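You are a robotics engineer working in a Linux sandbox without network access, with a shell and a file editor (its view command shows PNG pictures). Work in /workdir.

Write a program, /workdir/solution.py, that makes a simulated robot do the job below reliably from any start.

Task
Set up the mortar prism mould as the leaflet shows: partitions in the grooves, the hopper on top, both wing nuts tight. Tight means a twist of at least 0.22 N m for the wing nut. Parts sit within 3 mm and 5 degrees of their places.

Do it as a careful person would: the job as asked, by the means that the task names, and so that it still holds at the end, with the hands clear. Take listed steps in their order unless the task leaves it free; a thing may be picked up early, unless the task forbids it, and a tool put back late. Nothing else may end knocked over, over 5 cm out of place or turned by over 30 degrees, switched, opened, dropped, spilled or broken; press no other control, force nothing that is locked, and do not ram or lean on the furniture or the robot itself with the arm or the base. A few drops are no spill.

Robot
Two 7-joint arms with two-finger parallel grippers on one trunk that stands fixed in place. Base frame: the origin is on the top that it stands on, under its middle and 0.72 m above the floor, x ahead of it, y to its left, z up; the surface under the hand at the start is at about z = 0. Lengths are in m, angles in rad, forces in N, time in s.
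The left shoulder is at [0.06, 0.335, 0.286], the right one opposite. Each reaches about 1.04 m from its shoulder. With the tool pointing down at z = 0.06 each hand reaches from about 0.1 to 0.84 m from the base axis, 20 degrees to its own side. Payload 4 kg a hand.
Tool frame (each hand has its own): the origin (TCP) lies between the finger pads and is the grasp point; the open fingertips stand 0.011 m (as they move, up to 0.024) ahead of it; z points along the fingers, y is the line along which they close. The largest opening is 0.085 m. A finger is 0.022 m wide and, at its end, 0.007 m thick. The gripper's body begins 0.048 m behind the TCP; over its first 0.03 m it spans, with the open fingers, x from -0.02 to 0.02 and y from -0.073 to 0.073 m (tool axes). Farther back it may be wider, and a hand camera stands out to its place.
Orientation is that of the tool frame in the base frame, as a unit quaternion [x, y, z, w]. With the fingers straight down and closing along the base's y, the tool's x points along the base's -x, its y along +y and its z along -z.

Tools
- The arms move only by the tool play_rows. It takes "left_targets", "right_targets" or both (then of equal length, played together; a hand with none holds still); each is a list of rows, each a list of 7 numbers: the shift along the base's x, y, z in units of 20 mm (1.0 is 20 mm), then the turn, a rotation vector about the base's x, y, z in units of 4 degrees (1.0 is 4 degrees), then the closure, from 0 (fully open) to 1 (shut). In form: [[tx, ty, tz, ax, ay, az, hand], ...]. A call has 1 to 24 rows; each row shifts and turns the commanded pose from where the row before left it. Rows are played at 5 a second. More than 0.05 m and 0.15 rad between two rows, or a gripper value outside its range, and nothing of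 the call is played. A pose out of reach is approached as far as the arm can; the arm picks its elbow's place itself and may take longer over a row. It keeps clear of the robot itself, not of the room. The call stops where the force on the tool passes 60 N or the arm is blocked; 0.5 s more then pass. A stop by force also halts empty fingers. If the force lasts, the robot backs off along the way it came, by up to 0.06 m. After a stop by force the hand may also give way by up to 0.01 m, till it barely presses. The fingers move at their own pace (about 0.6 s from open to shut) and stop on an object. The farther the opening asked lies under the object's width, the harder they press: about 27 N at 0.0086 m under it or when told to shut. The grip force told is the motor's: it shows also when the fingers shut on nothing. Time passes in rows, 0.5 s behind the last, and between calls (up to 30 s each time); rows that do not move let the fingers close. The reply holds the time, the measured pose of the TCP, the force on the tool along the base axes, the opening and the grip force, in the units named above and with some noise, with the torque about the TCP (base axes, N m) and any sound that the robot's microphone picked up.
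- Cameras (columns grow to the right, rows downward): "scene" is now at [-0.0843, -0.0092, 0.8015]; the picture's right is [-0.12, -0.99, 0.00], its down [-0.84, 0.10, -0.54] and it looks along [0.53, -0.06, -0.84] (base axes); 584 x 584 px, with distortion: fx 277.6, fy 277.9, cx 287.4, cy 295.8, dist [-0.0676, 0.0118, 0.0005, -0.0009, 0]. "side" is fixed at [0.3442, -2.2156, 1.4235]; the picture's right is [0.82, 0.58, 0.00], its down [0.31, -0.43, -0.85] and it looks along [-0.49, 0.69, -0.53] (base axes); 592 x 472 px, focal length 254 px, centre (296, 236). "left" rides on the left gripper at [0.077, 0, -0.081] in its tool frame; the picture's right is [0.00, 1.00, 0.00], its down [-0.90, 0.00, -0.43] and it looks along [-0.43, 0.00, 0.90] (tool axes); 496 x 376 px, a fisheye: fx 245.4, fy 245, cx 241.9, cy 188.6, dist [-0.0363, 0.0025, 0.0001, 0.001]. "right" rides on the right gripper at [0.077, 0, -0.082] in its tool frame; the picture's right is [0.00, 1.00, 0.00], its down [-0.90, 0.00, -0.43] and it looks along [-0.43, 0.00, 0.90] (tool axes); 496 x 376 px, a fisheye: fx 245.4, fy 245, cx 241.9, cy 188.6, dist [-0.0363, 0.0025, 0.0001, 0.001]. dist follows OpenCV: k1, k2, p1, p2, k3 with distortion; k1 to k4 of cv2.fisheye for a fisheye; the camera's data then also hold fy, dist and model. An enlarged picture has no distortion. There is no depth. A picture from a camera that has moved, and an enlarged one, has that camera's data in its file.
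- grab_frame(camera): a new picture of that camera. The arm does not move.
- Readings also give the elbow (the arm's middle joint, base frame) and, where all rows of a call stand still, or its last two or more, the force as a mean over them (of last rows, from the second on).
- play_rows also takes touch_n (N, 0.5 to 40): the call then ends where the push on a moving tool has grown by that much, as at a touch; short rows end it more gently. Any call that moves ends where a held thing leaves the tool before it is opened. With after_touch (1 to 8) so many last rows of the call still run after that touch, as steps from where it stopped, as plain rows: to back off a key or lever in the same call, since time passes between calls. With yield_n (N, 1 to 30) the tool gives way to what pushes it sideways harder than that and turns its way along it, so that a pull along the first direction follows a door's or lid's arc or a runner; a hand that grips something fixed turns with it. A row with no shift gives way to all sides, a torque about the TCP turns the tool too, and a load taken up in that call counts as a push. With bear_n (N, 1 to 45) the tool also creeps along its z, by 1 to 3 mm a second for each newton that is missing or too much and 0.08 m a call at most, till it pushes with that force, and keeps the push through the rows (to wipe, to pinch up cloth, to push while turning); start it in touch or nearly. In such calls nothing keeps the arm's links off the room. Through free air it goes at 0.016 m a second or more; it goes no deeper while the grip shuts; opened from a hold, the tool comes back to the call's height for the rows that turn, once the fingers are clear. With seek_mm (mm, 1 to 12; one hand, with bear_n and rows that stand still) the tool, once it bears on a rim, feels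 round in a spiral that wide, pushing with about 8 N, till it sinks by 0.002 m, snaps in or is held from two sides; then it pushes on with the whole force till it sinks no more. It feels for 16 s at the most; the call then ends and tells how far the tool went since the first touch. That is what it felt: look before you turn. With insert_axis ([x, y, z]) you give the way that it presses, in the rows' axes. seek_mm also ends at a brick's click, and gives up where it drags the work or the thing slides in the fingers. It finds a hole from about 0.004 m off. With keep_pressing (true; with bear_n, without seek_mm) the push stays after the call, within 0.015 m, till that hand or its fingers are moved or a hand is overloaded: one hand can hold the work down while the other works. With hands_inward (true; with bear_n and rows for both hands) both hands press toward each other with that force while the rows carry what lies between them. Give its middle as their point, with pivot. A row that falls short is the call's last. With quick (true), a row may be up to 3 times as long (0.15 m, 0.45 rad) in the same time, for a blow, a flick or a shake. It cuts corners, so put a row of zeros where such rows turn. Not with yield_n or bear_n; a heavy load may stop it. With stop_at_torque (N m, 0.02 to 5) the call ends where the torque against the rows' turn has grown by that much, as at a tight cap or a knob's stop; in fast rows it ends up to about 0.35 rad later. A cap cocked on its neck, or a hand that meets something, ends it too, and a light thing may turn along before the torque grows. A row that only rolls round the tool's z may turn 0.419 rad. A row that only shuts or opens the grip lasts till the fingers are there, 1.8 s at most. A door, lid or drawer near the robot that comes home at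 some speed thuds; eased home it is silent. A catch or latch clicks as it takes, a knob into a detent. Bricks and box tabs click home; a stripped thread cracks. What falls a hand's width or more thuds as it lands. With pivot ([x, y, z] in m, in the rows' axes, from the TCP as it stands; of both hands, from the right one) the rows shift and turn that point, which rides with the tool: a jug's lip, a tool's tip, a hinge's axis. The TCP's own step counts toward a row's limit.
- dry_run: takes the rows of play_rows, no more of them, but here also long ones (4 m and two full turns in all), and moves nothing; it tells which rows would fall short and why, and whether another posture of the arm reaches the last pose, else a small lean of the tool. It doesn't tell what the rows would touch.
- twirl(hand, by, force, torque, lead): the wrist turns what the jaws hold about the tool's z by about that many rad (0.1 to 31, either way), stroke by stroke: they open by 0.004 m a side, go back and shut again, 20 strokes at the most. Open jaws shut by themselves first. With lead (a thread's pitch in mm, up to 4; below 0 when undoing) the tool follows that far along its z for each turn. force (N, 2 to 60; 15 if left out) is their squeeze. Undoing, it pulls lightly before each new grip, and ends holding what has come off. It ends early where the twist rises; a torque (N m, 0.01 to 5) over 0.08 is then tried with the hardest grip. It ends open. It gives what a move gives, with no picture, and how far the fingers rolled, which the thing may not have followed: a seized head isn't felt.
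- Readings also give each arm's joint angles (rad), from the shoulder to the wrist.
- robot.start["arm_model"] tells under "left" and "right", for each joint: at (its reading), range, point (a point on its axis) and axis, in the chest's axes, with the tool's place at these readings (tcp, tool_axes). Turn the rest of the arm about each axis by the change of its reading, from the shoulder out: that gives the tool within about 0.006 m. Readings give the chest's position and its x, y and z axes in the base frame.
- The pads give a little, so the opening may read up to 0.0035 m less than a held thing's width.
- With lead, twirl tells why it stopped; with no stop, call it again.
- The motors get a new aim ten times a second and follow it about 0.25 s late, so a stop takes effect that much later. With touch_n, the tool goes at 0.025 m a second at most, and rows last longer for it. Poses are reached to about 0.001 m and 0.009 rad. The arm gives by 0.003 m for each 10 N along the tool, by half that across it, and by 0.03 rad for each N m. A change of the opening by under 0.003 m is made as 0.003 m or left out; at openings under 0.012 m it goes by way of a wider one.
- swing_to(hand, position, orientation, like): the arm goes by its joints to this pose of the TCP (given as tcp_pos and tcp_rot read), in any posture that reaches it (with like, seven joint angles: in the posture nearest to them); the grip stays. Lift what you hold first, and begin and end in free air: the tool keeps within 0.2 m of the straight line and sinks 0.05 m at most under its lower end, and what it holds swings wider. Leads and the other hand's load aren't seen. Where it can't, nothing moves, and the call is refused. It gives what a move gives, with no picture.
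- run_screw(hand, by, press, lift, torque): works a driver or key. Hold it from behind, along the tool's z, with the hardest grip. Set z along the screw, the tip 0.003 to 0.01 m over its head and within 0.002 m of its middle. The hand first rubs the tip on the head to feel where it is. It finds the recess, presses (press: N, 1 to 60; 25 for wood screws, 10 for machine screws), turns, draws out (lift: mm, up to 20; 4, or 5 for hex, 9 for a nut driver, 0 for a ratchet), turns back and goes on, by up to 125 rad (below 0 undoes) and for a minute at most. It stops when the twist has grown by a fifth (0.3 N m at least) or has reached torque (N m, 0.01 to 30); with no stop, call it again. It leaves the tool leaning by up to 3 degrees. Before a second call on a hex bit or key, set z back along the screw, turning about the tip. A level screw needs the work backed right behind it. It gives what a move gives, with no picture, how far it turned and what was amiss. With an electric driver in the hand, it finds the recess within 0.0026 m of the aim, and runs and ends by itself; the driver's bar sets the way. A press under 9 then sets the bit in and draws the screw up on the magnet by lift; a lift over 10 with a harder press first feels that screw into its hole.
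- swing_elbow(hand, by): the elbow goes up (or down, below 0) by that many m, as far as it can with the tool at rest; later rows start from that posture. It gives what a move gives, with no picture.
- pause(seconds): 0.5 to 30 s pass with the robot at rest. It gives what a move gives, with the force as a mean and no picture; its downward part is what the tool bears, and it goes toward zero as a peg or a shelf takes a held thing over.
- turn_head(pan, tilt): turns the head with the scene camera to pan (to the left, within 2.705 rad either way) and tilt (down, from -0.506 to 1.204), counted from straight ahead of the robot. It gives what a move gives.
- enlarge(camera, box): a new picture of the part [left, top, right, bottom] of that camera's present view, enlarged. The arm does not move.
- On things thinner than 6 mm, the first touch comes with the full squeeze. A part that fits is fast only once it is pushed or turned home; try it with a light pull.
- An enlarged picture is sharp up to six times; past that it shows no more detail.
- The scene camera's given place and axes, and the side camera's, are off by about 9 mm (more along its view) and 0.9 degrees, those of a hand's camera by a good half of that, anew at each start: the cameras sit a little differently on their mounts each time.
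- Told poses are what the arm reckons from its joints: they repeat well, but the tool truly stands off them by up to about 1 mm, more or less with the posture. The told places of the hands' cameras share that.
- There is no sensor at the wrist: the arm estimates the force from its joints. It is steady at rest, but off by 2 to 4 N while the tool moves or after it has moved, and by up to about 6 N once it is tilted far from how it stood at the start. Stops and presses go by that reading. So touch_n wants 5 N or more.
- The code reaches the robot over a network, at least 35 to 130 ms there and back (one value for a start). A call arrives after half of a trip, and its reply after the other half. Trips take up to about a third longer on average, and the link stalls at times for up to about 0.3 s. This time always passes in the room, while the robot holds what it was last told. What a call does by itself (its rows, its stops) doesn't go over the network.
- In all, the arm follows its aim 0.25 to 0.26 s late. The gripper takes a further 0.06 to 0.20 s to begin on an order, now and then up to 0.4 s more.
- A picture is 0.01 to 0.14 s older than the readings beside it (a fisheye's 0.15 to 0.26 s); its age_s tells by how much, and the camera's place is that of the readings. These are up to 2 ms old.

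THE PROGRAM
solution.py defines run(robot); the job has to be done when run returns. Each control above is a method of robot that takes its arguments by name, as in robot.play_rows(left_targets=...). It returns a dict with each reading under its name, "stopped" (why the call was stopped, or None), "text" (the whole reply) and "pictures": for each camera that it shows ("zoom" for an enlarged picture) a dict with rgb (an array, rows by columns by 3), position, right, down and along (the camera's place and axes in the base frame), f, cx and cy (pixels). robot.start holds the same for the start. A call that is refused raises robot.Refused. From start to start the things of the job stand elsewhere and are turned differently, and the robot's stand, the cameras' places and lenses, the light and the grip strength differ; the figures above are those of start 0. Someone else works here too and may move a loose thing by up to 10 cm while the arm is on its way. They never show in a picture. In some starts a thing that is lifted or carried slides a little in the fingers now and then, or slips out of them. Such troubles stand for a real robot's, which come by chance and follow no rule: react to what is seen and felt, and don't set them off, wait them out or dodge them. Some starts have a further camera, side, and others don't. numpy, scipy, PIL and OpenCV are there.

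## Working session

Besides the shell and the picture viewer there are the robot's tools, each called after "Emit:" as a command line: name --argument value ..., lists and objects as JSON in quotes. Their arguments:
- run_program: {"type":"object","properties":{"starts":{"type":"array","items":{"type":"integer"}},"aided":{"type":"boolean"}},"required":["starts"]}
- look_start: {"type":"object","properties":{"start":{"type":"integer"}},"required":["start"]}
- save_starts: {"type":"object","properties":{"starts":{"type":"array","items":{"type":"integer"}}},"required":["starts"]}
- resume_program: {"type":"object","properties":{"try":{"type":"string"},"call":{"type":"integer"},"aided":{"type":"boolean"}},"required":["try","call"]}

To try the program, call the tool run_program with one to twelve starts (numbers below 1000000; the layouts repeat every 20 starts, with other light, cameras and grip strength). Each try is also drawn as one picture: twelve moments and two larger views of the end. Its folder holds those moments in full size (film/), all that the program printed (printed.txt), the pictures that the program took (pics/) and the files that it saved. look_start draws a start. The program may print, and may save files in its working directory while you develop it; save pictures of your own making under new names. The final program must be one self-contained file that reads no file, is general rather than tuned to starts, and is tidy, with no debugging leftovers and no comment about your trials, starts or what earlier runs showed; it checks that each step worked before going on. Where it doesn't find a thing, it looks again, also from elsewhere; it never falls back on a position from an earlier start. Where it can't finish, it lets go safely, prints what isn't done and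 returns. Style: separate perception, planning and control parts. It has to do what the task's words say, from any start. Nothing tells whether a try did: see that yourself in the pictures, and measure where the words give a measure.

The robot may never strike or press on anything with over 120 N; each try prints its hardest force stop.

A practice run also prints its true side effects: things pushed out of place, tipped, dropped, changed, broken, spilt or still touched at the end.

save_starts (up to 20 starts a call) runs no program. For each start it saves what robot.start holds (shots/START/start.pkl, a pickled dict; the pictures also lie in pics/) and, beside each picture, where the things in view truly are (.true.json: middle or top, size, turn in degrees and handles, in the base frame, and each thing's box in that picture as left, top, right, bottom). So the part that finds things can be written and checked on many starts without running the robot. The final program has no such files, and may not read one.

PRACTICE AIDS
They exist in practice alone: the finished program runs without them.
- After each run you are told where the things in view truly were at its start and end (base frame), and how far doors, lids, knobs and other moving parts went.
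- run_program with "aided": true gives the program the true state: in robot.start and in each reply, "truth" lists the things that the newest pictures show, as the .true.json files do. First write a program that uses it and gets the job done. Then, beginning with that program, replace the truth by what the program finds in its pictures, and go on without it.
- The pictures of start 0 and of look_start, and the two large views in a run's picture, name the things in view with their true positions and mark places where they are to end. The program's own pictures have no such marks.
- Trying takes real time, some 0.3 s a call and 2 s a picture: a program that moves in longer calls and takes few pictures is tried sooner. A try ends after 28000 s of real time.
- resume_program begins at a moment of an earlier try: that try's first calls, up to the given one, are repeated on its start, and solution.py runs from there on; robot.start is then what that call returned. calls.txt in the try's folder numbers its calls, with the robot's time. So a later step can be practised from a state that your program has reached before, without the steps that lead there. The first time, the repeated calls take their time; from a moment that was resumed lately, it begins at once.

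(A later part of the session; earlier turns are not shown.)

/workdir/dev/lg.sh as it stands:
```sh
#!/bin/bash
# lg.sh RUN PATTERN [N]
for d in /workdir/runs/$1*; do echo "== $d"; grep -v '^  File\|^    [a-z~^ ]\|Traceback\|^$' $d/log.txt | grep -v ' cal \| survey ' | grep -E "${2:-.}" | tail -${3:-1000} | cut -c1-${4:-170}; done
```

Emit:
run_program --starts '[0,1,3,4,5,6,7,10,11,15,17,18]' --aided true

```text
start 0: the program ran to its end; ended at 1900 s after 745 calls; force stops 0; side effects: pm nut0 is still touched; picture: runs/054_start0/film.png
truly, at the start (base frame, m): partition plate middle [0.338, 0.318, 0.025], turned 0.0 degrees; partition plate middle [0.421, 0.373, 0.02], turned -10.0 degrees; partition plate middle [0.338, 0.23, 0.025], turned 0.0 degrees; partition plate middle [0.338, 0.186, 0.025], turned 0.0 degrees; grooved end plate middle [0.404, 0.274, 0.026], turned 91.0 degrees; grooved end plate middle [0.338, 0.098, 0.025], turned -90.0 degrees; filling hopper middle [0.473, -0.386, 0.014], turned -14.0 degrees; clamp sleeve middle [0.455, -0.232, 0.013], turned 68.0 degrees; clamp sleeve middle [0.456, -0.111, 0.013], turned 67.0 degrees; wing nut middle [0.477, -0.035, 0.009], turned 162.0 degrees; wing nut middle [0.502, -0.119, 0.009], turned 96.0 degrees; leaflet middle [0.64, -0.04, 0.133], turned -87.0 degrees
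truly, at the end (base frame, m): partition plate middle [0.409, -0.093, 0.032], turned 90.0 degrees; partition plate middle [0.309, -0.092, 0.032], turned -90.0 degrees; partition plate middle [0.259, -0.091, 0.032], turned -90.0 degrees; partition plate middle [0.358, -0.093, 0.032], turned -90.0 degrees; grooved end plate middle [0.334, -0.005, 0.032], turned 90.0 degrees; grooved end plate middle [0.334, -0.179, 0.032], turned -90.0 degrees; filling hopper middle [0.332, -0.092, 0.066], turned 90.0 degrees; clamp sleeve middle [0.334, -0.22, 0.071], turned 70.0 degrees; clamp sleeve middle [0.334, 0.036, 0.071], turned 98.0 degrees; wing nut middle [0.352, -0.325, 0.021], turned 164.0 degrees; wing nut middle [0.502, -0.119, 0.009], turned 96.0 degrees; steel roller middle [0.295, -0.555, 0.021], turned -90.0 degrees; steel roller middle [0.451, -0.555, 0.021], turned -90.0 degrees; steel roller middle [0.295, -0.617, 0.021], turned -90.0 degrees; steel roller middle [0.451, -0.617, 0.021], turned -90.0 degrees; steel roller middle [0.295, -0.679, 0.021], turned -90.0 degrees
Setback: the partition slipped out of the jaws.
Setback: no part for this step can be found and taken.
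Setback: the partition slipped out of the jaws.
Setback: the jaws did not close on the partition as planned.
Setback: swing_to was refused: it found no way there; nothing moved.

start 1: the program ran to its end; ended at 1163 s after 661 calls; force stops 0; side effects: none; picture: runs/054_start1/film.png
truly, at the start (base frame, m): partition plate middle [0.288, 0.318, 0.025], turned 0.0 degrees; partition plate middle [0.221, 0.254, 0.025], turned -14.0 degrees; partition plate middle [0.223, 0.391, 0.02], turned -163.0 degrees; partition plate middle [0.419, 0.209, 0.023], turned -16.0 degrees; grooved end plate middle [0.288, 0.142, 0.025], turned -90.0 degrees; grooved end plate middle [0.288, 0.098, 0.025], turned -90.0 degrees; filling hopper middle [0.356, -0.428, 0.014], turned 176.0 degrees; clamp sleeve middle [0.41, 0.149, 0.013], turned 68.0 degrees; clamp sleeve middle [0.456, 0.129, 0.013], turned -154.0 degrees; wing nut middle [0.432, 0.003, 0.009], turned 96.0 degrees; wing nut middle [0.439, -0.069, 0.009], turned -108.0 degrees; leaflet middle [0.597, -0.042, 0.133], turned -90.0 degrees
truly, at the end (base frame, m): partition plate middle [0.308, -0.093, 0.032], turned 90.0 degrees; partition plate middle [0.258, -0.092, 0.032], turned 90.0 degrees; partition plate middle [0.359, -0.091, 0.032], turned -90.0 degrees; partition plate middle [0.208, -0.092, 0.032], turned 90.0 degrees; grooved end plate middle [0.283, -0.005, 0.032], turned 90.0 degrees; grooved end plate middle [0.283, -0.179, 0.032], turned -91.0 degrees; filling hopper middle [0.284, -0.092, 0.066], turned -90.0 degrees; clamp sleeve middle [0.283, 0.036, 0.071], turned 39.0 degrees; clamp sleeve middle [0.284, -0.22, 0.071], turned 175.0 degrees; wing nut middle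 [0.235, -0.279, 0.009], turned 139.0 degrees; wing nut middle [0.439, -0.069, 0.009], turned -108.0 degrees; steel roller middle [0.245, -0.555, 0.021], turned -90.0 degrees; steel roller middle [0.245, -0.617, 0.021], turned -90.0 degrees; steel roller middle [0.401, -0.555, 0.021], turned -90.0 degrees; steel roller middle [0.401, -0.617, 0.021], turned -90.0 degrees; steel roller middle [0.245, -0.679, 0.021], turned -90.0 degrees
Setback: the partition does not go in.
Setback: the partition does not go in.
Setback: a part had to be let go.
Setback: the partition slipped out of the jaws.
Setback: the partition does not go in.
Setback: the wing nut slipped out of the jaws.
Setback: the right arm finds no clear way.
Setback: the right arm finds no clear way.
Setback: the right arm finds no clear way.
Setback: the right arm finds no clear way.
Setback: the right arm finds no clear way.
Setback: the right arm finds no clear way.
Not done: wing nut not in place, wing nut not in place.

start 3: the program ran to its end; ended at 1305 s after 492 calls; force stops 0; side effects: none; picture: runs/054_start3/film.png
truly, at the start (base frame, m): partition plate middle [0.267, 0.381, 0.02], turned -149.0 degrees; partition plate middle [0.288, 0.274, 0.025], turned 0.0 degrees; partition plate middle [0.442, 0.3, 0.02], turned 101.0 degrees; partition plate middle [0.288, 0.186, 0.025], turned 0.0 degrees; grooved end plate middle [0.242, 0.065, 0.02], turned -93.0 degrees; grooved end plate middle [0.288, 0.098, 0.025], turned -90.0 degrees; filling hopper middle [0.427, -0.37, 0.014], turned 179.0 degrees; clamp sleeve middle [0.461, -0.089, 0.013], turned -61.0 degrees; clamp sleeve middle [0.443, 0.146, 0.013], turned -80.0 degrees; wing nut middle [0.429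, 0.016, 0.009], turned -10.0 degrees; wing nut middle [0.398, -0.177, 0.009], turned 79.0 degrees; leaflet middle [0.597, -0.042, 0.133], turned -90.0 degrees
truly, at the end (base frame, m): partition plate middle [0.267, 0.381, 0.02], turned -149.0 degrees; partition plate middle [0.288, 0.274, 0.025], turned 0.0 degrees; partition plate middle [0.442, 0.3, 0.02], turned 101.0 degrees; partition plate middle [0.288, 0.186, 0.025], turned 0.0 degrees; grooved end plate middle [0.241, 0.058, 0.021], turned -90.0 degrees; grooved end plate middle [0.283, 0.071, 0.024], turned -90.0 degrees; filling hopper middle [0.427, -0.37, 0.014], turned 179.0 degrees; clamp sleeve middle [0.461, -0.089, 0.013], turned -61.0 degrees; clamp sleeve middle [0.443, 0.146, 0.013], turned -80.0 degrees; wing nut middle [0.429, 0.016, 0.009], turned -10.0 degrees; wing nut middle [0.226, -0.332, 0.013], turned -171.0 degrees; steel roller middle [0.245, -0.555, 0.021], turned -90.0 degrees; steel roller middle [0.401, -0.555, 0.021], turned -90.0 degrees; steel roller middle [0.245, -0.617, 0.021], turned -90.0 degrees; steel roller middle [0.401, -0.617, 0.021], turned -90.0 degrees; steel roller middle [0.245, -0.679, 0.021], turned -90.0 degrees
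Setback: the end plate slipped out of the jaws.
Setback: the jaws did not close on the end plate as planned.
Setback: no part for this step can be found and taken.
Setback: the jaws did not close on the end plate as planned.
Setback: no part for this step can be found and taken.
Setback: the jaws did not close on the end plate as planned.
Setback: the jaws did not close on the end plate as planned.
Not done: end plate not in place, end plate not in place, partition not in place, partition not in place, partition not in place, partition not in place, hopper not in place, sleeve not in place, sleeve not in place, wing nut not in place, wing nut not in place.

start 4: the program ran to its end; ended at 1627 s after 907 calls; force stops 0; side effects: none; picture: runs/054_start4/film.png
truly, at the start (base frame, m): partition plate middle [0.354, 0.401, 0.02], turned -30.0 degrees; partition plate middle [0.337, 0.308, 0.025], turned 11.0 degrees; partition plate middle [0.49, 0.143, 0.02], turned -68.0 degrees; partition plate middle [0.338, 0.186, 0.025], turned 0.0 degrees; grooved end plate middle [0.338, 0.142, 0.025], turned -90.0 degrees; grooved end plate middle [0.338, 0.098, 0.025], turned -90.0 degrees; filling hopper middle [0.319, -0.387, 0.014], turned 16.0 degrees; clamp sleeve middle [0.505, -0.231, 0.013], turned -78.0 degrees; clamp sleeve middle [0.452, -0.077, 0.013], turned 144.0 degrees; wing nut middle [0.459, 0.002, 0.009], turned -42.0 degrees; wing nut middle [0.447, -0.146, 0.009], turned 93.0 degrees; leaflet middle [0.647, -0.042, 0.133], turned -90.0 degrees
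truly, at the end (base frame, m): partition plate middle [0.408, -0.091, 0.032], turned -90.0 degrees; partition plate middle [0.359, -0.092, 0.032], turned 90.0 degrees; partition plate middle [0.309, -0.092, 0.032], turned -90.0 degrees; partition plate middle [0.259, -0.092, 0.032], turned -90.0 degrees; grooved end plate middle [0.334, -0.005, 0.032], turned 91.0 degrees; grooved end plate middle [0.334, -0.179, 0.032], turned -90.0 degrees; filling hopper middle [0.334, -0.091, 0.066], turned 90.0 degrees; clamp sleeve middle [0.334, 0.036, 0.071], turned -48.0 degrees; clamp sleeve middle [0.333, -0.22, 0.071], turned 143.0 degrees; wing nut middle [0.333, -0.22, 0.096], turned 152.0 degrees; wing nut middle [0.333, 0.036, 0.097], turned 58.0 degrees; steel roller middle [0.295, -0.555, 0.021], turned -90.0 degrees; steel roller middle [0.295, -0.617, 0.021], turned -90.0 degrees; steel roller middle [0.451, -0.555, 0.021], turned -90.0 degrees; steel roller middle [0.451, -0.617, 0.021], turned -90.0 degrees; steel roller middle [0.295, -0.679, 0.021], turned -90.0 degrees
Setback: the end plate slipped out of the jaws.
Setback: the wing nut slipped out of the jaws.
The mould is set up and both wing nuts are tight.

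start 5: the program ran to its end; ended at 1901 s after 1149 calls; force stops 0; side effects: none; picture: runs/054_start5/film.png
truly, at the start (base frame, m): partition plate middle [0.426, 0.354, 0.02], turned 108.0 degrees; partition plate middle [0.253, 0.275, 0.025], turned -2.0 degrees; partition plate middle [0.271, 0.213, 0.025], turned 174.0 degrees; partition plate middle [0.455, 0.2, 0.023], turned -5.0 degrees; grooved end plate middle [0.463, -0.072, 0.02], turned -176.0 degrees; grooved end plate middle [0.338, 0.098, 0.025], turned -90.0 degrees; filling hopper middle [0.398, -0.375, 0.014], turned -8.0 degrees; clamp sleeve middle [0.505, -0.021, 0.013], turned 177.0 degrees; clamp sleeve middle [0.445, -0.232, 0.013], turned -174.0 degrees; wing nut middle [0.514, 0.043, 0.009], turned 112.0 degrees; wing nut middle [0.497, -0.233, 0.009], turned -112.0 degrees; leaflet middle [0.647, -0.042, 0.133], turned -90.0 degrees; steel roller middle [0.451, -0.555, 0.021], turned -90.0 degrees; steel roller middle [0.295, -0.555, 0.021], turned -90.0 degrees; steel roller middle [0.451, -0.617, 0.021], turned -90.0 degrees
truly, at the end (base frame, m): partition plate middle [0.358, -0.092, 0.032], turned 90.0 degrees; partition plate middle [0.408, -0.094, 0.032], turned 90.0 degrees; partition plate middle [0.308, -0.093, 0.032], turned 90.0 degrees; partition plate middle [0.258, -0.093, 0.032], turned -90.0 degrees; grooved end plate middle [0.333, -0.005, 0.032], turned 90.0 degrees; grooved end plate middle [0.333, -0.179, 0.032], turned -90.0 degrees; filling hopper middle [0.334, -0.092, 0.066], turned 90.0 degrees; clamp sleeve middle [0.333, -0.22, 0.071], turned 146.0 degrees; clamp sleeve middle [0.334, 0.036, 0.071], turned -144.0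 degrees; wing nut middle [0.333, 0.036, 0.096], turned -115.0 degrees; wing nut middle [0.333, -0.22, 0.097], turned -90.0 degrees; steel roller middle [0.295, -0.555, 0.021], turned -90.0 degrees; steel roller middle [0.295, -0.617, 0.021], turned -90.0 degrees; steel roller middle [0.451, -0.555, 0.021], turned -90.0 degrees; steel roller middle [0.451, -0.617, 0.021], turned -90.0 degrees; steel roller middle [0.295, -0.679, 0.021], turned -90.0 degrees
Setback: the end plate slipped out of the jaws.
Setback: swing_to was refused: it found no way there; nothing moved.
Setback: a part had to be let go.
Setback: the partition does not go in.
Setback: the partition does not go in.
Setback: the partition does not go in.
Setback: the partition slipped out of the jaws.
Setback: the wing nut slipped out of the jaws.

start 6: the program ran to its end; ended at 1783 s after 921 calls; force stops 0; side effects: none; picture: runs/054_start6/film.png
truly, at the start (base frame, m): partition plate middle [0.288, 0.368, 0.025], turned 0.0 degrees; partition plate middle [0.264, 0.444, 0.02], turned 158.0 degrees; partition plate middle [0.457, 0.356, 0.02], turned -111.0 degrees; partition plate middle [0.29, 0.214, 0.025], turned 3.0 degrees; grooved end plate middle [0.33, 0.115, 0.02], turned 90.0 degrees; grooved end plate middle [0.346, 0.147, 0.025], turned 89.0 degrees; filling hopper middle [0.264, -0.324, 0.014], turned 0.0 degrees; clamp sleeve middle [0.417, 0.001, 0.013], turned 7.0 degrees; clamp sleeve middle [0.438, -0.167, 0.013], turned 134.0 degrees; wing nut middle [0.45, 0.067, 0.009], turned -60.0 degrees; wing nut middle [0.328, -0.206, 0.009], turned 168.0 degrees; leaflet middle [0.601, 0.019, 0.133], turned -89.0 degrees
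truly, at the end (base frame, m): partition plate middle [0.307, -0.043, 0.032], turned 90.0 degrees; partition plate middle [0.358, -0.043, 0.032], turned 90.0 degrees; partition plate middle [0.208, -0.043, 0.032], turned 90.0 degrees; partition plate middle [0.258, -0.042, 0.032], turned 90.0 degrees; grooved end plate middle [0.283, 0.045, 0.032], turned 90.0 degrees; grooved end plate middle [0.283, -0.129, 0.032], turned -90.0 degrees; filling hopper middle [0.283, -0.041, 0.066], turned 90.0 degrees; clamp sleeve middle [0.283, 0.085, 0.071], turned 9.0 degrees; clamp sleeve middle [0.283, -0.17, 0.071], turned 134.0 degrees; wing nut middle [0.372, -0.269, 0.013], turned -14.0 degrees; wing nut middle [0.35, -0.292, 0.009], turned -163.0 degrees; steel roller middle [0.401, -0.505, 0.021], turned -90.0 degrees; steel roller middle [0.245, -0.505, 0.021], turned -90.0 degrees; steel roller middle [0.401, -0.567, 0.021], turned -90.0 degrees; steel roller middle [0.245, -0.567, 0.021], turned -90.0 degrees; brake roller middle [0.401, -0.629, 0.021], turned -90.0 degrees
Setback: swing_to was refused: it found no way there; nothing moved.
Setback: swing_to was refused: it found no way there; nothing moved.
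Setback: swing_to was refused: it found no way there; nothing moved.
Setback: a part had to be let go.
Setback: the jaws did not close on the wing nut as planned.
Setback: the jaws did not close on the wing nut as planned.
Setback: the wing nut is not where it was seen.
Setback: no part for this step can be found and taken.
Setback: the wing nut is not where it was seen.
Setback: the wing nut is not where it was seen.
Setback: no part for this step can be found and taken.
Not done: wing nut not in place, wing nut not in place.

start 7: the program ran to its end; ended at 1006 s after 630 calls; force stops 0; side effects: none; picture: runs/054_start7/film.png
truly, at the start (base frame, m): partition plate middle [0.461, 0.363, 0.02], turned -26.0 degrees; partition plate middle [0.508, 0.176, 0.02], turned -102.0 degrees; partition plate middle [0.34, 0.252, 0.025], turned -4.0 degrees; partition plate middle [0.29, 0.167, 0.025], turned -177.0 degrees; grooved end plate middle [0.338, 0.142, 0.025], turned -90.0 degrees; grooved end plate middle [0.338, 0.098, 0.025], turned -90.0 degrees; filling hopper middle [0.372, -0.408, 0.014], turned -10.0 degrees; clamp sleeve middle [0.444, 0.005, 0.013], turned -44.0 degrees; clamp sleeve middle [0.446, -0.079, 0.013], turned 174.0 degrees; wing nut middle [0.519, -0.047, 0.009], turned -90.0 degrees; wing nut middle [0.502, -0.15, 0.009], turned -14.0 degrees; leaflet middle [0.649, -0.055, 0.133], turned -89.0 degrees
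truly, at the end (base frame, m): partition plate middle [0.359, -0.092, 0.032], turned -90.0 degrees; partition plate middle [0.409, -0.092, 0.032], turned -90.0 degrees; partition plate middle [0.259, -0.093, 0.032], turned -90.0 degrees; partition plate middle [0.308, -0.093, 0.032], turned 90.0 degrees; grooved end plate middle [0.334, -0.005, 0.032], turned 90.0 degrees; grooved end plate middle [0.334, -0.179, 0.032], turned -90.0 degrees; filling hopper middle [0.333, -0.091, 0.066], turned 90.0 degrees; clamp sleeve middle [0.333, 0.036, 0.071], turned -75.0 degrees; clamp sleeve middle [0.332, -0.22, 0.071], turned 170.0 degrees; wing nut middle [0.333, 0.036, 0.096], turned -129.0 degrees; wing nut middle [0.333, -0.22, 0.097], turned -23.0 degrees; steel roller middle [0.295, -0.555, 0.021], turned -90.0 degrees; steel roller middle [0.295, -0.617, 0.021], turned -90.0 degrees; steel roller middle [0.451, -0.555, 0.021], turned -90.0 degrees; steel roller middle [0.451, -0.617, 0.021], turned -90.0 degrees; steel roller middle [0.295, -0.679, 0.021], turned -90.0 degrees
The mould is set up and both wing nuts are tight.

start 10: the program ran to its end; ended at 1483 s after 943 calls; force stops 0; side effects: none; picture: runs/054_start10/film.png
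truly, at the start (base frame, m): partition plate middle [0.338, 0.318, 0.025], turned 0.0 degrees; partition plate middle [0.245, 0.41, 0.02], turned -3.0 degrees; partition plate middle [0.338, 0.23, 0.025], turned 0.0 degrees; partition plate middle [0.484, 0.261, 0.02], turned 91.0 degrees; grooved end plate middle [0.338, 0.142, 0.025], turned -90.0 degrees; grooved end plate middle [0.338, 0.098, 0.025], turned -90.0 degrees; filling hopper middle [0.284, -0.379, 0.014], turned 1.0 degrees; clamp sleeve middle [0.497, 0.111, 0.013], turned 21.0 degrees; clamp sleeve middle [0.467, 0.026, 0.013], turned -151.0 degrees; wing nut middle [0.499, -0.115, 0.009], turned 153.0 degrees; wing nut middle [0.415, -0.268, 0.009], turned 14.0 degrees; leaflet middle [0.65, -0.016, 0.133], turned -90.0 degrees; steel roller middle [0.451, -0.555, 0.021], turned -90.0 degrees; steel roller middle [0.295, -0.555, 0.021], turned -90.0 degrees
truly, at the end (base frame, m): partition plate middle [0.258, -0.092, 0.032], turned -90.0 degrees; partition plate middle [0.408, -0.091, 0.032], turned 90.0 degrees; partition plate middle [0.309, -0.091, 0.032], turned -90.0 degrees; partition plate middle [0.359, -0.093, 0.032], turned 90.0 degrees; grooved end plate middle [0.334, -0.005, 0.032], turned 91.0 degrees; grooved end plate middle [0.333, -0.179, 0.032], turned -90.0 degrees; filling hopper middle [0.334, -0.091, 0.066], turned 90.0 degrees; clamp sleeve middle [0.334, -0.22, 0.071], turned -11.0 degrees; clamp sleeve middle [0.334, 0.035, 0.071], turned -165.0 degrees; wing nut middle [0.333, -0.22, 0.096], turned 162.0 degrees; wing nut middle [0.333, 0.036, 0.097], turned 132.0 degrees; steel roller middle [0.295, -0.555, 0.021], turned -90.0 degrees; steel roller middle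 [0.295, -0.617, 0.021], turned -90.0 degrees; steel roller middle [0.451, -0.555, 0.021], turned -90.0 degrees; steel roller middle [0.451, -0.617, 0.021], turned -90.0 degrees; steel roller middle [0.295, -0.679, 0.021], turned -90.0 degrees
Setback: the partition does not go in.
Setback: the partition does not go in.
Setback: the partition does not go in.
Setback: the partition does not go in.
Setback: the jaws did not close on the sleeve as planned.
Setback: the wing nut slipped out of the jaws.
The mould is set up and both wing nuts are tight.

start 11: the program ran to its end; ended at 1903 s after 1025 calls; force stops 0; side effects: none; picture: runs/054_start11/film.png
truly, at the start (base frame, m): partition plate middle [0.301, 0.565, 0.02], turned -180.0 degrees; partition plate middle [0.351, 0.623, 0.02], turned 12.0 degrees; partition plate middle [0.483, 0.447, 0.02], turned -120.0 degrees; partition plate middle [0.338, 0.386, 0.025], turned 0.0 degrees; grooved end plate middle [0.242, 0.43, 0.026], turned -90.0 degrees; grooved end plate middle [0.338, 0.298, 0.025], turned -90.0 degrees; filling hopper middle [0.258, -0.172, 0.014], turned -14.0 degrees; clamp sleeve middle [0.477, 0.19, 0.013], turned 85.0 degrees; clamp sleeve middle [0.188, 0.203, 0.013], turned 81.0 degrees; wing nut middle [0.473, 0.074, 0.009], turned -176.0 degrees; wing nut middle [0.462, 0.139, 0.009], turned -33.0 degrees; leaflet middle [0.643, 0.093, 0.133], turned -89.0 degrees
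truly, at the end (base frame, m): partition plate middle [0.309, 0.108, 0.032], turned 90.0 degrees; partition plate middle [0.409, 0.109, 0.032], turned -90.0 degrees; partition plate middle [0.359, 0.108, 0.032], turned 90.0 degrees; partition plate middle [0.259, 0.108, 0.032], turned -90.0 degrees; grooved end plate middle [0.333, 0.195, 0.032], turned 91.0 degrees; grooved end plate middle [0.333, 0.021, 0.032], turned -91.0 degrees; filling hopper middle [0.334, 0.107, 0.066], turned -90.0 degrees; clamp sleeve middle [0.333, -0.02, 0.071], turned 69.0 degrees; clamp sleeve middle [0.333, 0.235, 0.071], turned 111.0 degrees; wing nut middle [0.333, -0.02, 0.098], turned 138.0 degrees; wing nut middle [0.333, 0.236, 0.097], turned 43.0 degrees; leaflet middle [0.654, 0.095, 0.133], turned -90.0 degrees; steel roller middle [0.295, -0.355, 0.021], turned -90.0 degrees; steel roller middle [0.451, -0.355, 0.021], turned -90.0 degrees; steel roller middle [0.295, -0.417, 0.021], turned -90.0 degrees; steel roller middle [0.451, -0.417, 0.021], turned -90.0 degrees
Setback: the end plate does not come free.
Setback: the end plate does not go in.
Setback: a part had to be let go.
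Setback: the partition does not go in.
Setback: the jaws did not close on the sleeve as planned.

start 15: the program ran to its end; ended at 1566 s after 971 calls; force stops 0; side effects: none; picture: runs/054_start15/film.png
truly, at the start (base frame, m): partition plate middle [0.468, 0.382, 0.02], turned -19.0 degrees; partition plate middle [0.338, 0.274, 0.025], turned 0.0 degrees; partition plate middle [0.29, 0.318, 0.025], turned -175.0 degrees; partition plate middle [0.266, 0.062, 0.02], turned 4.0 degrees; grooved end plate middle [0.472, 0.14, 0.02], turned 174.0 degrees; grooved end plate middle [0.338, 0.098, 0.025], turned -90.0 degrees; filling hopper middle [0.305, -0.388, 0.014], turned 13.0 degrees; clamp sleeve middle [0.477, -0.001, 0.013], turned -91.0 degrees; clamp sleeve middle [0.476, -0.137, 0.013], turned 14.0 degrees; wing nut middle [0.52, 0.198, 0.009], turned -76.0 degrees; wing nut middle [0.455, -0.195, 0.009], turned -120.0 degrees; leaflet middle [0.651, -0.026, 0.133], turned -90.0 degrees
truly, at the end (base frame, m): partition plate middle [0.358, -0.092, 0.032], turned -90.0 degrees; partition plate middle [0.258, -0.092, 0.032], turned -90.0 degrees; partition plate middle [0.408, -0.092, 0.032], turned -90.0 degrees; partition plate middle [0.307, -0.093, 0.032], turned -90.0 degrees; grooved end plate middle [0.333, -0.005, 0.032], turned 90.0 degrees; grooved end plate middle [0.333, -0.179, 0.032], turned -90.0 degrees; filling hopper middle [0.333, -0.091, 0.066], turned 90.0 degrees; clamp sleeve middle [0.333, 0.035, 0.071], turned -92.0 degrees; clamp sleeve middle [0.333, -0.221, 0.071], turned 14.0 degrees; wing nut middle [0.333, -0.22, 0.097], turned -91.0 degrees; wing nut middle [0.333, 0.036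, 0.096], turned -114.0 degrees; steel roller middle [0.295, -0.555, 0.021], turned -90.0 degrees; steel roller middle [0.295, -0.617, 0.021], turned -90.0 degrees; steel roller middle [0.451, -0.555, 0.021], turned -90.0 degrees; steel roller middle [0.451, -0.617, 0.021], turned -90.0 degrees; steel roller middle [0.295, -0.679, 0.021], turned -90.0 degrees
Setback: the partition does not go in.
Setback: the partition does not go in.
Setback: the partition slipped out of the jaws.
Setback: the left arm finds no clear way.
Setback: a part had to be let go.
Setback: the jaws did not close on the wing nut as planned.
Setback: the wing nut is not where it was seen.
The mould is set up and both wing nuts are tight.

start 17: the program ran to its end; ended at 1068 s after 655 calls; force stops 0; side effects: none; picture: runs/054_start17/film.png
truly, at the start (base frame, m): partition plate middle [0.51, 0.283, 0.02], turned 101.0 degrees; partition plate middle [0.338, 0.324, 0.025], turned 0.0 degrees; partition plate middle [0.418, 0.428, 0.02], turned -30.0 degrees; partition plate middle [0.3, 0.261, 0.025], turned -179.0 degrees; grooved end plate middle [0.338, 0.192, 0.025], turned -90.0 degrees; grooved end plate middle [0.338, 0.148, 0.025], turned -90.0 degrees; filling hopper middle [0.35, -0.35, 0.014], turned -171.0 degrees; clamp sleeve middle [0.508, 0.167, 0.013], turned -65.0 degrees; clamp sleeve middle [0.489, -0.011, 0.013], turned -70.0 degrees; wing nut middle [0.455, 0.071, 0.009], turned 21.0 degrees; wing nut middle [0.459, -0.101, 0.009], turned -28.0 degrees; leaflet middle [0.647, 0.047, 0.133], turned -91.0 degrees
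truly, at the end (base frame, m): partition plate middle [0.358, -0.041, 0.032], turned 90.0 degrees; partition plate middle [0.258, -0.041, 0.032], turned -90.0 degrees; partition plate middle [0.407, -0.04, 0.032], turned -90.0 degrees; partition plate middle [0.308, -0.042, 0.032], turned 90.0 degrees; grooved end plate middle [0.333, -0.129, 0.032], turned -90.0 degrees; grooved end plate middle [0.333, 0.045, 0.032], turned 90.0 degrees; filling hopper middle [0.334, -0.041, 0.066], turned -90.0 degrees; clamp sleeve middle [0.333, 0.086, 0.071], turned -66.0 degrees; clamp sleeve middle [0.334, -0.17, 0.071], turned -71.0 degrees; wing nut middle [0.333, -0.17, 0.096], turned -95.0 degrees; wing nut middle [0.333, 0.086, 0.096], turned -55.0 degrees; steel roller middle [0.295, -0.505, 0.021], turned -90.0 degrees; steel roller middle [0.295, -0.567, 0.021], turned -90.0 degrees; steel roller middle [0.451, -0.505, 0.021], turned -90.0 degrees; steel roller middle [0.451, -0.567, 0.021], turned -90.0 degrees; steel roller middle [0.295, -0.629, 0.021], turned -90.0 degrees
Setback: swing_to was refused: it found no way there; nothing moved.
The mould is set up and both wing nuts are tight.

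start 18: the program ran to its end; ended at 1372 s after 852 calls; force stops 0; side effects: none; picture: runs/054_start18/film.png
truly, at the start (base frame, m): partition plate middle [0.337, 0.567, 0.005], turned 1.0 degrees; partition plate middle [0.333, 0.496, 0.025], turned -2.0 degrees; partition plate middle [0.341, 0.407, 0.025], turned -1.0 degrees; partition plate middle [0.152, 0.495, 0.02], turned 165.0 degrees; grooved end plate middle [0.338, 0.342, 0.025], turned -90.0 degrees; grooved end plate middle [0.338, 0.298, 0.025], turned -90.0 degrees; filling hopper middle [0.274, -0.172, 0.014], turned 5.0 degrees; clamp sleeve middle [0.435, -0.05, 0.013], turned -130.0 degrees; clamp sleeve middle [0.492, 0.179, 0.013], turned -175.0 degrees; wing nut middle [0.479, 0.267, 0.009], turned 145.0 degrees; wing nut middle [0.501, 0.051, 0.009], turned -32.0 degrees; leaflet middle [0.647, 0.158, 0.133], turned -90.0 degrees
truly, at the end (base frame, m): partition plate middle [0.359, 0.108, 0.032], turned 90.0 degrees; partition plate middle [0.309, 0.108, 0.032], turned -90.0 degrees; partition plate middle [0.258, 0.108, 0.032], turned -90.0 degrees; partition plate middle [0.409, 0.109, 0.032], turned 90.0 degrees; grooved end plate middle [0.334, 0.195, 0.032], turned 90.0 degrees; grooved end plate middle [0.333, 0.021, 0.032], turned -90.0 degrees; filling hopper middle [0.334, 0.109, 0.066], turned 90.0 degrees; clamp sleeve middle [0.334, -0.02, 0.071], turned -134.0 degrees; clamp sleeve middle [0.334, 0.236, 0.071], turned -175.0 degrees; wing nut middle [0.333, 0.236, 0.097], turned -135.0 degrees; wing nut middle [0.333, -0.02, 0.096], turned -30.0 degrees; steel roller middle [0.295, -0.355, 0.021], turned -90.0 degrees; steel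 roller middle [0.295, -0.417, 0.021], turned -90.0 degrees; steel roller middle [0.451, -0.355, 0.021], turned -90.0 degrees; steel roller middle [0.451, -0.417, 0.021], turned -90.0 degrees; steel roller middle [0.295, -0.479, 0.021], turned -90.0 degrees
Setback: swing_to was refused: it found no way there; nothing moved.
Setback: swing_to was refused: it found no way there; nothing moved.
Setback: swing_to was refused: it found no way there; nothing moved.
Setback: swing_to was refused: it found no way there; nothing moved.
The mould is set up and both wing nuts are tight.
```

```bash
cd /workdir/dev; ./lg.sh 054_start0 'PLAN|SETB|TRUE| see |grasp|!|pull|Error' 200 150
```

```text
== /workdir/runs/054_start0
  67 p21 99s  see end plate upright (0.4030 0.2746 0.0259) -180 s0.98 was [ 2.   0.9  2.4  1.6 -0.1  0.2]
  67 p21 99s PLAN left slot pitch35 roll0 bite20 open30 c2.7
  72 p21 107s   grasp w=0.0140 26.7
  84 p21 126s   grasp w=0.0140 26.8
  85 p21 127s    pull 0.2 [ 2.   1.2 -8.9] 15.5
  87 p21 149s    pull 2.0 [ -0.9  -0.1 -10.6] 15.5
  89 p21 170s    pull 2.5 [ -0.3  -0.2 -12.7] 15.5
  91 p21 192s    pull 3.2 [ -0.2  -0.1 -14. ] 15.5
  93 p21 213s    pull 3.9 [  0.1  -0.2 -16.2] 15.5
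  94 p21 234s    pull 4.4 [ -0.6  -0.3 -15. ] 15.5
  96 p21 255s    pull 5.1 [ -0.4  -0.3 -16.6] 15.5
  97 p21 276s    pull 5.6 [ -1.2  -0.1 -15.4] 15.5
  99 p21 297s    pull 6.0 [ -1.   -0.1 -17. ] 15.5
 100 p21 318s    pull 6.9 [ -1.5  -0.2 -15.7] 15.5
 101 p21 338s    pull 7.6 [ -2.   -0.2 -14.6] 15.5
 103 p21 360s    pull 8.4 [ -1.4   0.  -15.5] 15.5
 105 p21 381s    pull 8.8 [ -1.   -0.1 -17.7] 15.5
 106 p21 402s    pull 9.4 [ -1.5   0.  -16.3] 15.5
 107 p21 422s    pull 10.1 [ -2.1   0.  -14.9] 15.5
 109 p21 444s    pull 10.7 [ -1.5  -0.1 -15.8] 15.5
 110 p21 465s    pull 11.3 [ -1.8   0.  -14.7] 15.5
 112 p21 486s    pull 11.8 [ -1.1  -0.1 -15.9] 15.5
 113 p21 507s    pull 12.3 [ -1.5  -0.2 -14.9] 15.5
 115 p21 528s    pull 13.1 [ -0.9  -0.2 -16.2] 15.5
 116 p21 549s    pull 13.6 [ -1.5  -0.3 -15. ] 15.5
 118 p21 570s    pull 14.1 [ -1.2  -0.3 -16.2] 15.5
 119 p21 591s    pull 14.6 [ -1.6  -0.2 -15. ] 15.5
 121 p21 612s    pull 15.1 [ -1.1  -0.2 -16.1] 15.5
 122 p21 633s    pull 15.6 [ -1.6  -0.3 -14.9] 15.5
 124 p21 654s    pull 16.4 [  1.4  -0.6 -16.6] 15.5
 125 p21 675s    pull 16.9 [  0.7  -0.6 -15.3] 15.5
 127 p21 696s    pull 17.6 [ -0.8  -0.3 -15.9] 15.5
 128 p21 717s    pull 18.1 [ -1.4  -0.3 -14.7] 15.5
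 130 p21 738s    pull 19.0 [ -0.8  -0.4 -15.9] 15.5
 131 p21 759s    pull 19.5 [ -1.6  -0.4 -14.6] 15.5
 133 p21 780s    pull 20.2 [ -3.1   2.  -16.9] 15.5
 134 p21 801s    pull 20.7 [ -3.6   2.1 -15.6] 15.5
 135 p21 822s    pull 21.3 [ -4.1   2.  -14.4] 15.5
 137 p21 843s    pull 22.0 [ -0.4  -0.8 -17.3] 15.5
 138 p21 864s    pull 26.4 [ 0.2  1.4 -2.6] 15.5
 139 p21 865s    pull 29.0 [-1.6  1.6 -5.4] 15.5
 140 p21 865s    pull 33.8 [-1.8  2.4 -6.4] 15.5
 141 p21 866s    pull 37.2 [-1.3  0.2 -7. ] 15.5
 142 p21 867s    pull 39.7 [-1.8  0.9 -5.5] 15.5
 143 p21 868s    pull 43.8 [-0.6  0.6 -4.8] 15.5
 147 p21 876s   grasp w=0.0140 25.6
 169 p25 949s  see end plate upright (0.3168 -0.0919 0.0373) -179 s0.75 was [15.3  0.6  5.3 -0.5 -0.1  1.3]
 173 p26 953s  see end plate upright (0.2992 -0.0919 0.0319) -179 s0.99 was [17.6 -0.3 -5.4  0.7  0.  -0. ]
 177 p27 956s  see end plate upright (0.2994 -0.0919 0.0320) -179 s0.99 was [-0.2 -0.   0.1 -0.   0.   0. ]
 177 p27 956s PLAN right slot pitch35 roll0 bite20 open30 c2.5
 182 p27 964s   grasp w=0.0140 27.3
 201 p31 983s  see end plate upright (0.3379 0.0978 0.0252) 0 s0.97 was [ 3.7 -0.3 -1.8  0.   0.   0.5]
 201 p31 983s PLAN right slot pitch-35 roll-0 bite20 open30 c2.8
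 206 p31 990s   grasp w=0.0140 26.6
 228 p35 1016s  see partition upright (0.3376 0.3185 0.0243) -1 s0.87 was [-0.8 -1.8  3.2 -1.3  0.   0.2]
 228 p35 1016s PLAN left slot pitch0 roll0 bite20 open26 c1.5
 233 p35 1023s   grasp w=0.0100 27.3
 235 p35 1026s   ! play_rows stopped in row 2 (left hand): the held thing left the tool; the commanded pose is now the measured one
 235 p35 1026s SETBACK Lost('the partition slipped out of the jaws')
 236 p35 1030s   ! play_rows stopped in row 1 (left hand): the held thing left the tool; the commanded pose is now the measured one
 291 p51 1107s   TRUE partition plate [0.336, 0.311, 0.026] 0.0 29 ('askew', array([-1.,  3.,  0.]))
 291 p51 1107s   TRUE clamp sleeve [0.456, -0.111, 0.013] 67.0 0 ('upright', array([-4., -0.,  5.]))
 291 p51 1107s SETBACK Lost('no part for this step can be found and taken')
 350 p67 1236s   TRUE partition plate [0.336, 0.311, 0.026] 0.0 29 ('upright', array([ -4., -10.,  -3.]))
 354 p68 1269s  see partition upright (0.3374 0.2307 0.0242) -1 s0.86 was [ 0.5 -0.2  2.2  0.1  0.1  0.2]
 354 p68 1269s PLAN left slot pitch0 roll-0 bite20 open26 c1.5
 359 p68 1276s   grasp w=0.0100 26.6
 385 p75 1312s  see partition upright (0.3371 0.1866 0.0241) -1 s0.84 was [1.1 0.3 1.7 0.4 0.  0.2]
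 385 p75 1312s PLAN left slot pitch0 roll-0 bite20 open26 c1.6
 390 p75 1319s   grasp w=0.0100 26.7
 392 p75 1322s   ! play_rows stopped in row 2 (left hand): the held thing left the tool; the commanded pose is now the measured one
 392 p75 1322s SETBACK Lost('the partition slipped out of the jaws')
 451 p91 1414s   TRUE partition plate [0.336, 0.311, 0.026] 0.0 29 ('upright', array([-1., -9., -2.]))
 455 p92 1433s  see partition upright (0.4211 0.3738 0.0198) -10 s0.91 was [-0.8  0.5  0.3 -2.6  0.1  0.2]
 455 p92 1433s PLAN left slot pitch0 roll-10 bite20 open29 c2.3
 460 p92 1441s   grasp w=0.0100 26.9
 491 p99 1493s  see partition upright (0.3419 0.1861 0.0251) -0 s0.79 was [ 1.9 -1.1  0.2  0.2  0.1  0.5]
 498 p100 1507s  see partition upright (0.3418 0.1857 0.0238) -0 s0.89 was [-0.1 -0.4 -1.3 -0.6 -0.1  0.4]
 498 p100 1507s PLAN right slot pitch25 roll-1 bite20 open26 c3.0
 503 p100 1515s   grasp w=0.0100 26.9
 532 p107 1557s  see partition upright (0.3361 0.3022 0.0252) -1 s0.79 was [ 1.   0.   1.4 -0.3 -0.  -0.1]
 532 p107 1557s PLAN left slot pitch-12 roll1 bite20 open26 c3.2
 540 p107 1568s SETBACK Lost('the jaws did not close on the partition as planned')
 590 p123 1632s   TRUE partition plate [0.336, 0.313, 0.025] 0.0 19 ('upright', array([ 0., -4., -1.]))
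 595 p124 1678s  see partition upright (0.3357 0.3077 0.0237) -1 s0.96 was [-0.6 -1.  -0.3 -0.5 -0.   0.2]
 595 p124 1678s PLAN left slot pitch0 roll3 bite20 open26 c4.3
 602 p124 1697s   grasp w=0.0100 27.1
 606 p124 1702s SETBACK Setback('swing_to was refused: it found no way there; nothing moved')
 625 p128 1728s  see partition upright (0.4750 0.1077 0.0192) -91 s1.00 was [ 0.3  0.  -0.3  0.  -0.  -0.3]
 625 p128 1728s PLAN left slot pitch0 roll-0 bite20 open26 c2.0
 630 p128 1735s   grasp w=0.0100 27.0
 656 p135 1771s  see hopper upright (0.4725 -0.3865 0.0004) 166 s0.95 was [ 0.7  0.6  2.3 -0.4 -0.5 -0.1]
 656 p135 1771s PLAN right slot pitch0 roll0 bite18 open72 c1.6
 661 p135 1778s   grasp w=0.0560 26.6
 673 p137 1810s   ! play_rows the right tool went since the first touch: [-0.0027, 0.0001, -0.0024]
 684 p139 1824s  see sleeve upright (0.4549 -0.2322 0.0130) -0 s0.98 was [-0.9  0.5  0.2  0.  -0.  -0. ]
 684 p139 1824s PLAN right slot pitch0 roll-0 bite16 open38 c1.1
 689 p139 1832s   grasp w=0.0216 26.3
 708 p143 1851s  see sleeve upright (0.4565 -0.1113 0.0130) 0 s0.95 was [0.3 1.5 0.2 0.  0.  0. ]
 708 p143 1851s PLAN right slot pitch0 roll-0 bite16 open38 c1.6
 713 p143 1859s   grasp w=0.0216 26.7
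 733 p147 1881s  see wing nut lying (0.4770 -0.0368 0.0089) 162 s0.92 was [  0.3   0.9   0.2   0.  -23.5   1.3]
 733 p147 1881s PLAN right -> wing nut upright (0.3490 -0.3330 0.0100) 162 s1.00 pitch0 roll0 bite4 open29 c1.6
 738 p147 1889s   grasp w=0.0128 27.2
RuntimeError: time
```

```bash
cd /workdir/dev; ./lg.sh 054_start10 'PLAN|SETB|TRUE|nosed|felt|lowered|truth|held|mould' 400 190 | sed -n '14,110p'
```

```text
 121 p27 241s   lowered [-0.  -0.4 -0.2 -0.1  0.2  0.2] [ 1.3 -0.1 -6.8]
 126 p28 245s   mould [-0.4 -0.1  0.1 -0.   0.   0.1] 
 133 p29 257s PLAN left slot pitch0 roll-1 bite20 open26 c1.5
 145 p31 273s   held [-0.   0.8 -4.4 -0.3 -0.   0.2] 0.93 172
 149 p33 275s   held [ 0.2 -0.   0.  -0.1  0.   0. ] 0.94 172
 149 p33 275s   mould [0.2 0.4 0.5 0.1 0.1 0.3] 
 150 p33 280s    nosed [-2.3 -0.5 -1.1 -0.  -3.2  0. ] [-0.4 -2.  -5. ] [0.16, -0.03, 0.09]
 151 p33 285s    felt [ 0.1  0.3 -9.2  0.1 -0.3  0.2] [-0.8 -0.4 -4.7] [0.0, 0.09, -0.09]
 152 p34 285s      truth [([0.259, -0.092, 0.063], -90.0, 1)] [ 0.2597 -0.0927  0.0634]
 153 p34 288s   lowered [-0.2  0.  -0.4  0.1  0.   0.2] [ 0.5 -2.  -3.6]
 158 p35 292s   mould [-0.5  0.3  0.9  0.   0.3  0.2] 
 163 p36 299s PLAN left slot pitch0 roll1 bite20 open26 c1.6
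 175 p38 316s   held [-0.5  0.4  1.8 -0.2  0.   0.4] 0.92 174
 179 p40 318s   held [ 0.  -0.4 -0.6 -0.1  0.   0.1] 0.91 180
 179 p40 318s   mould [-0.1 -0.1  0.3  0.   0.   0.2] 
 180 p40 323s    nosed [-2.   0.2 -0.2  0.1 -3.8 -0.2] [-1.  -4.6 -5.4] [0.32, 0.0, -0.06]
 181 p40 328s    felt [-0.   0.1 -9.  -0.1  0.5 -0.1] [-0.5 -3.4 -3.2] [0.26, -0.08, -0.02]
 182 p41 328s      truth [([0.309, -0.092, 0.063], -90.0, 0)] [ 0.3092 -0.0927  0.0633]
 183 p41 330s   lowered [ 1.2  0.3 16.5  0.   0.4 -0.1] [ 1.  -5.8 -5.5]
 187 p43 333s   held [ 0.4  1.  -0.9 -0.3  0.6 -0.4] 0.95 157
 187 p43 333s SETBACK Setback('the partition does not go in')
 191 p45 337s   held [-0.1 -0.3 -0.  -0.2 -0.   0.1] 0.89 160
 197 p46 344s      truth [([0.181, -0.101, 0.02], -90.0, 0)] [ 0.181  -0.102   0.0195]
 201 p47 348s PLAN left slot pitch0 roll-0 bite20 open26 c1.6
 212 p49 360s   held [ 0.2  0.6  0.4 -0.2  0.   0.2] 0.92 173
 216 p51 363s   held [ 0.4  0.2 -0.1 -0.1  0.  -0.1] 0.94 167
 216 p51 363s   mould [ 0.1 -0.5  0.1  0.1  0.1  0.1] 
 217 p51 368s    nosed [-1.7 -0.1 -1.2 -0.2 -3.2 -0.4] [ 0.2 -2.8 -4.6] [0.27, 0.14, -0.04]
 218 p51 373s    felt [-2.2  0.6 -8.9  0.1  0.4  0.2] [ 0.8  0.9 -6.1] [0.43, 0.12, 0.0]
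 219 p52 373s      truth [([0.309, -0.09, 0.062], -90.0, 0)] [ 0.3099 -0.0909  0.0632]
 220 p52 375s   lowered [-2.3  0.7 22.   0.2  0.4  0.2] [ 0.7  1.7 -3.4]
 224 p54 378s   held [-0.3  0.1 -2.2 -0.3  1.7  0.2] 0.93 159
 224 p54 378s SETBACK Setback('the partition does not go in')
 228 p56 381s   held [-0.3 -0.1  0.2 -0.3 -0.  -0.3] 0.9 162
 234 p57 389s      truth [([0.18, -0.101, 0.02], -89.0, 0)] [ 0.181  -0.102   0.0195]
 243 p58 410s PLAN right slot pitch-12 roll-1 bite20 open26 c1.4
 254 p60 422s   held [-0.1  0.5  2.8  0.   0.   0.1] 0.71 304
 258 p62 425s   held [-0.3  0.1 -2.3 -0.3  0.   0.2] 0.75 306
 258 p62 425s   mould [ 0.  -0.1  0.8  0.1  0.  -0. ] 
 259 p62 430s    nosed [-2.6 -0.6 -1.1 -0.  -3.5  0.2] [ 3.4  2.7 -3.8] [-0.3, 0.37, -0.14]
 260 p62 435s    felt [-0.3  0.3 -9.2 -0.1  0.4 -0.1] [ 3.7  1.5 -4.2] [-0.27, 0.34, -0.31]
 261 p63 435s      truth [([0.308, -0.092, 0.063], -90.0, 1)] [ 0.3076 -0.092   0.0636]
 262 p63 438s   lowered [ 0.4  0.2 -0.2 -0.1  0.2 -0.1] [ 2.4  1.1 -3. ]
 267 p64 442s   mould [-0.  -0.   0.7  0.1 -0.  -0.1] 
 275 p65 454s PLAN left slot pitch0 roll4 bite20 open26 c2.1
 288 p67 473s   held [ 0.6  0.9 -4.9 -0.2  0.   0.3] 0.93 175
 292 p69 475s   held [-0.1 -0.1  0.1 -0.   0.   0. ] 0.97 175
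 292 p69 475s   mould [ 0.3 -0.4  0.8  0.2  0.1 -0. ] 
 293 p69 480s    nosed [-2.5  0.2 -1.3 -0.2 -3.2 -0.2] [-0.4 -4.3 -5.3] [0.55, 0.16, -0.1]
 294 p69 485s    felt [-0.6  0.1 -8.9  0.2 -0.1 -0. ] [ 0.1 -0.9 -5.9] [0.24, 0.31, 0.05]
 295 p70 485s      truth [([0.359, -0.092, 0.063], 90.0, 1)] [ 0.3596 -0.0923  0.0639]
 296 p70 488s   lowered [-0.2 -0.1  0.8  0.3 -0.  -0.1] [-0.2 -1.2 -5.1]
 301 p71 492s   mould [ 0.2 -0.2  0.8  0.1  0.1 -0.1] 
 306 p72 500s PLAN left slot pitch-25 roll-26 bite20 open34 c3.9
 318 p74 515s   held [ 0.2  0.7 -3.5  0.3  0.   0.4] 0.66 216
 322 p76 517s   held [-1.3  0.  -2.2  0.6 -0.   0. ] 0.76 224
 322 p76 517s   mould [ 0.5 -1.1  1.1  0.   0.4  0.1] 
 323 p76 523s    nosed [-2.7 -0.2 -1.7 -0.1 -3.4  0. ] [ 0.  -0.2 -5. ] [0.01, 0.14, 0.0]
 324 p76 528s    felt [-0.9  0.7 -8.2  0.1 -0.3  0.2] [-1.7 -1.1 -5.9] [0.17, 0.18, 0.01]
 325 p77 528s      truth [([0.409, -0.092, 0.059], -90.0, 2)] [ 0.4105 -0.0923  0.0643]
 327 p77 531s   lowered [-0.2 -0.3  4.6  0.3  0.   0.2] [ 0.4 -0.9 -3.4]
 331 p79 535s   held [ 0.6  0.3 -3.2 -0.2 -0.7 -0.1] 0.69 217
 331 p79 535s SETBACK Setback('the partition does not go in')
 338 p81 546s   held [-0.2 -1.1  2.2 -0.1  0.  -0.2] 0.76 230
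 344 p82 554s      truth [([0.496, -0.272, 0.02], 90.0, 0)] [ 0.496  -0.27    0.0195]
 352 p83 570s PLAN right slot pitch0 roll0 bite20 open26 c1.7
 363 p85 582s   held [-0.6  0.1 -2.9 -0.5 -0.   0.1] 0.93 257
 367 p87 584s   held [ 0.1  0.2  2.1 -0.1  0.  -0.1] 0.88 271
 367 p87 584s   mould [ 0.3  0.4  1.   0.1 -0.1  0.2] 
 368 p87 590s    nosed [-3.  -0.2 -0.9  0.  -3.2  0.3] [ 2.   2.5 -2.4] [-0.5, 0.2, -0.15]
 369 p87 594s    felt [ 0.5  0.4 -9.   0.1  0.1 -0.3] [ 2.3  0.8 -4.6] [-0.3, 0.07, -0.17]
 370 p88 594s      truth [([0.408, -0.091, 0.059], 90.0, 1)] [ 0.4076 -0.0905  0.0641]
 372 p88 598s   lowered [ 0.7 -0.2  4.6 -0.1  0.3 -0.3] [ 0.9  0.7 -4.6]
 376 p90 602s   held [ 0.4 -0.  -2.3 -0.  -0.9 -0. ] 0.86 263
 376 p90 602s SETBACK Setback('the partition does not go in')
 380 p92 605s   held [-0.1 -0.4 -1.3 -0.1  0.  -0.1] 0.86 257
 386 p93 613s      truth [([0.496, -0.271, 0.02], 90.0, 0)] [ 0.496  -0.27    0.0195]
 390 p94 616s PLAN right slot pitch-12 roll1 bite20 open26 c3.1
 401 p96 629s   held [ 0.3  0.1  1.9 -0.8 -0.   0.3] 0.71 310
 405 p98 631s   held [-0.6  0.4 -2.4 -0.1 -0.  -0.1] 0.68 306
 405 p98 631s   mould [ 0.2  0.2 -0.1 -0.1  0.2  0.3] 
 406 p98 636s    nosed [-2.6 -0.2 -0.8  0.2 -3.5  0.2] [ 2.5  1.3 -5. ] [-0.22, 0.4, 0.03]
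 407 p98 641s    felt [ 0.1  0.6 -9.2 -0.  -0.2 -0.2] [ 2.8  1.9 -5. ] [-0.34, 0.11, -0.01]
 408 p99 641s      truth [([0.408, -0.091, 0.062], 90.0, 1)] [ 0.4074 -0.091   0.0625]
 409 p99 644s   lowered [ 0.6  0.6  1.  -0.  -0.2 -0.2] [ 2.6  1.5 -3.8]
 414 p100 648s   mould [ 0.4  0.2  0.4 -0.1  0.  -0.1] 
 419 p101 655s PLAN right slot pitch-12 roll-0 bite18 open72 c1.6
 430 p102 670s   held [ 0.2  0.2  0.9 -0.2  0.2 -0. ] 0.95 319
 433 p103 672s   held [-0.1  0.  -0.2 -0.   0.1  0.1] 0.98 319
 433 p103 672s   mould [0.1 0.4 0.7 0.  0.1 0.1] 
 435 p103 677s   lowered [ 0.3 -0.2 -0.5 -0.1  0.  -0.1] [ 1.8  1.9 -3.5]
 440 p104 681s   mould [ 0.2 -0.3  0.6 -0.  -0.   0.1] 
 447 p105 692s PLAN left slot pitch0 roll-0 bite16 open38 c1.5
 455 p105 703s SETBACK Lost('the jaws did not close on the sleeve as planned')
 509 p121 781s   mould [ 0.1  0.   0.4 -0.1 -0.   0.1] 
 509 p121 781s   mould [ 0.1  0.   0.4 -0.1  0.   0.1] 
 513 p122 794s PLAN left slot pitch0 roll-0 bite16 open38 c1.5
```

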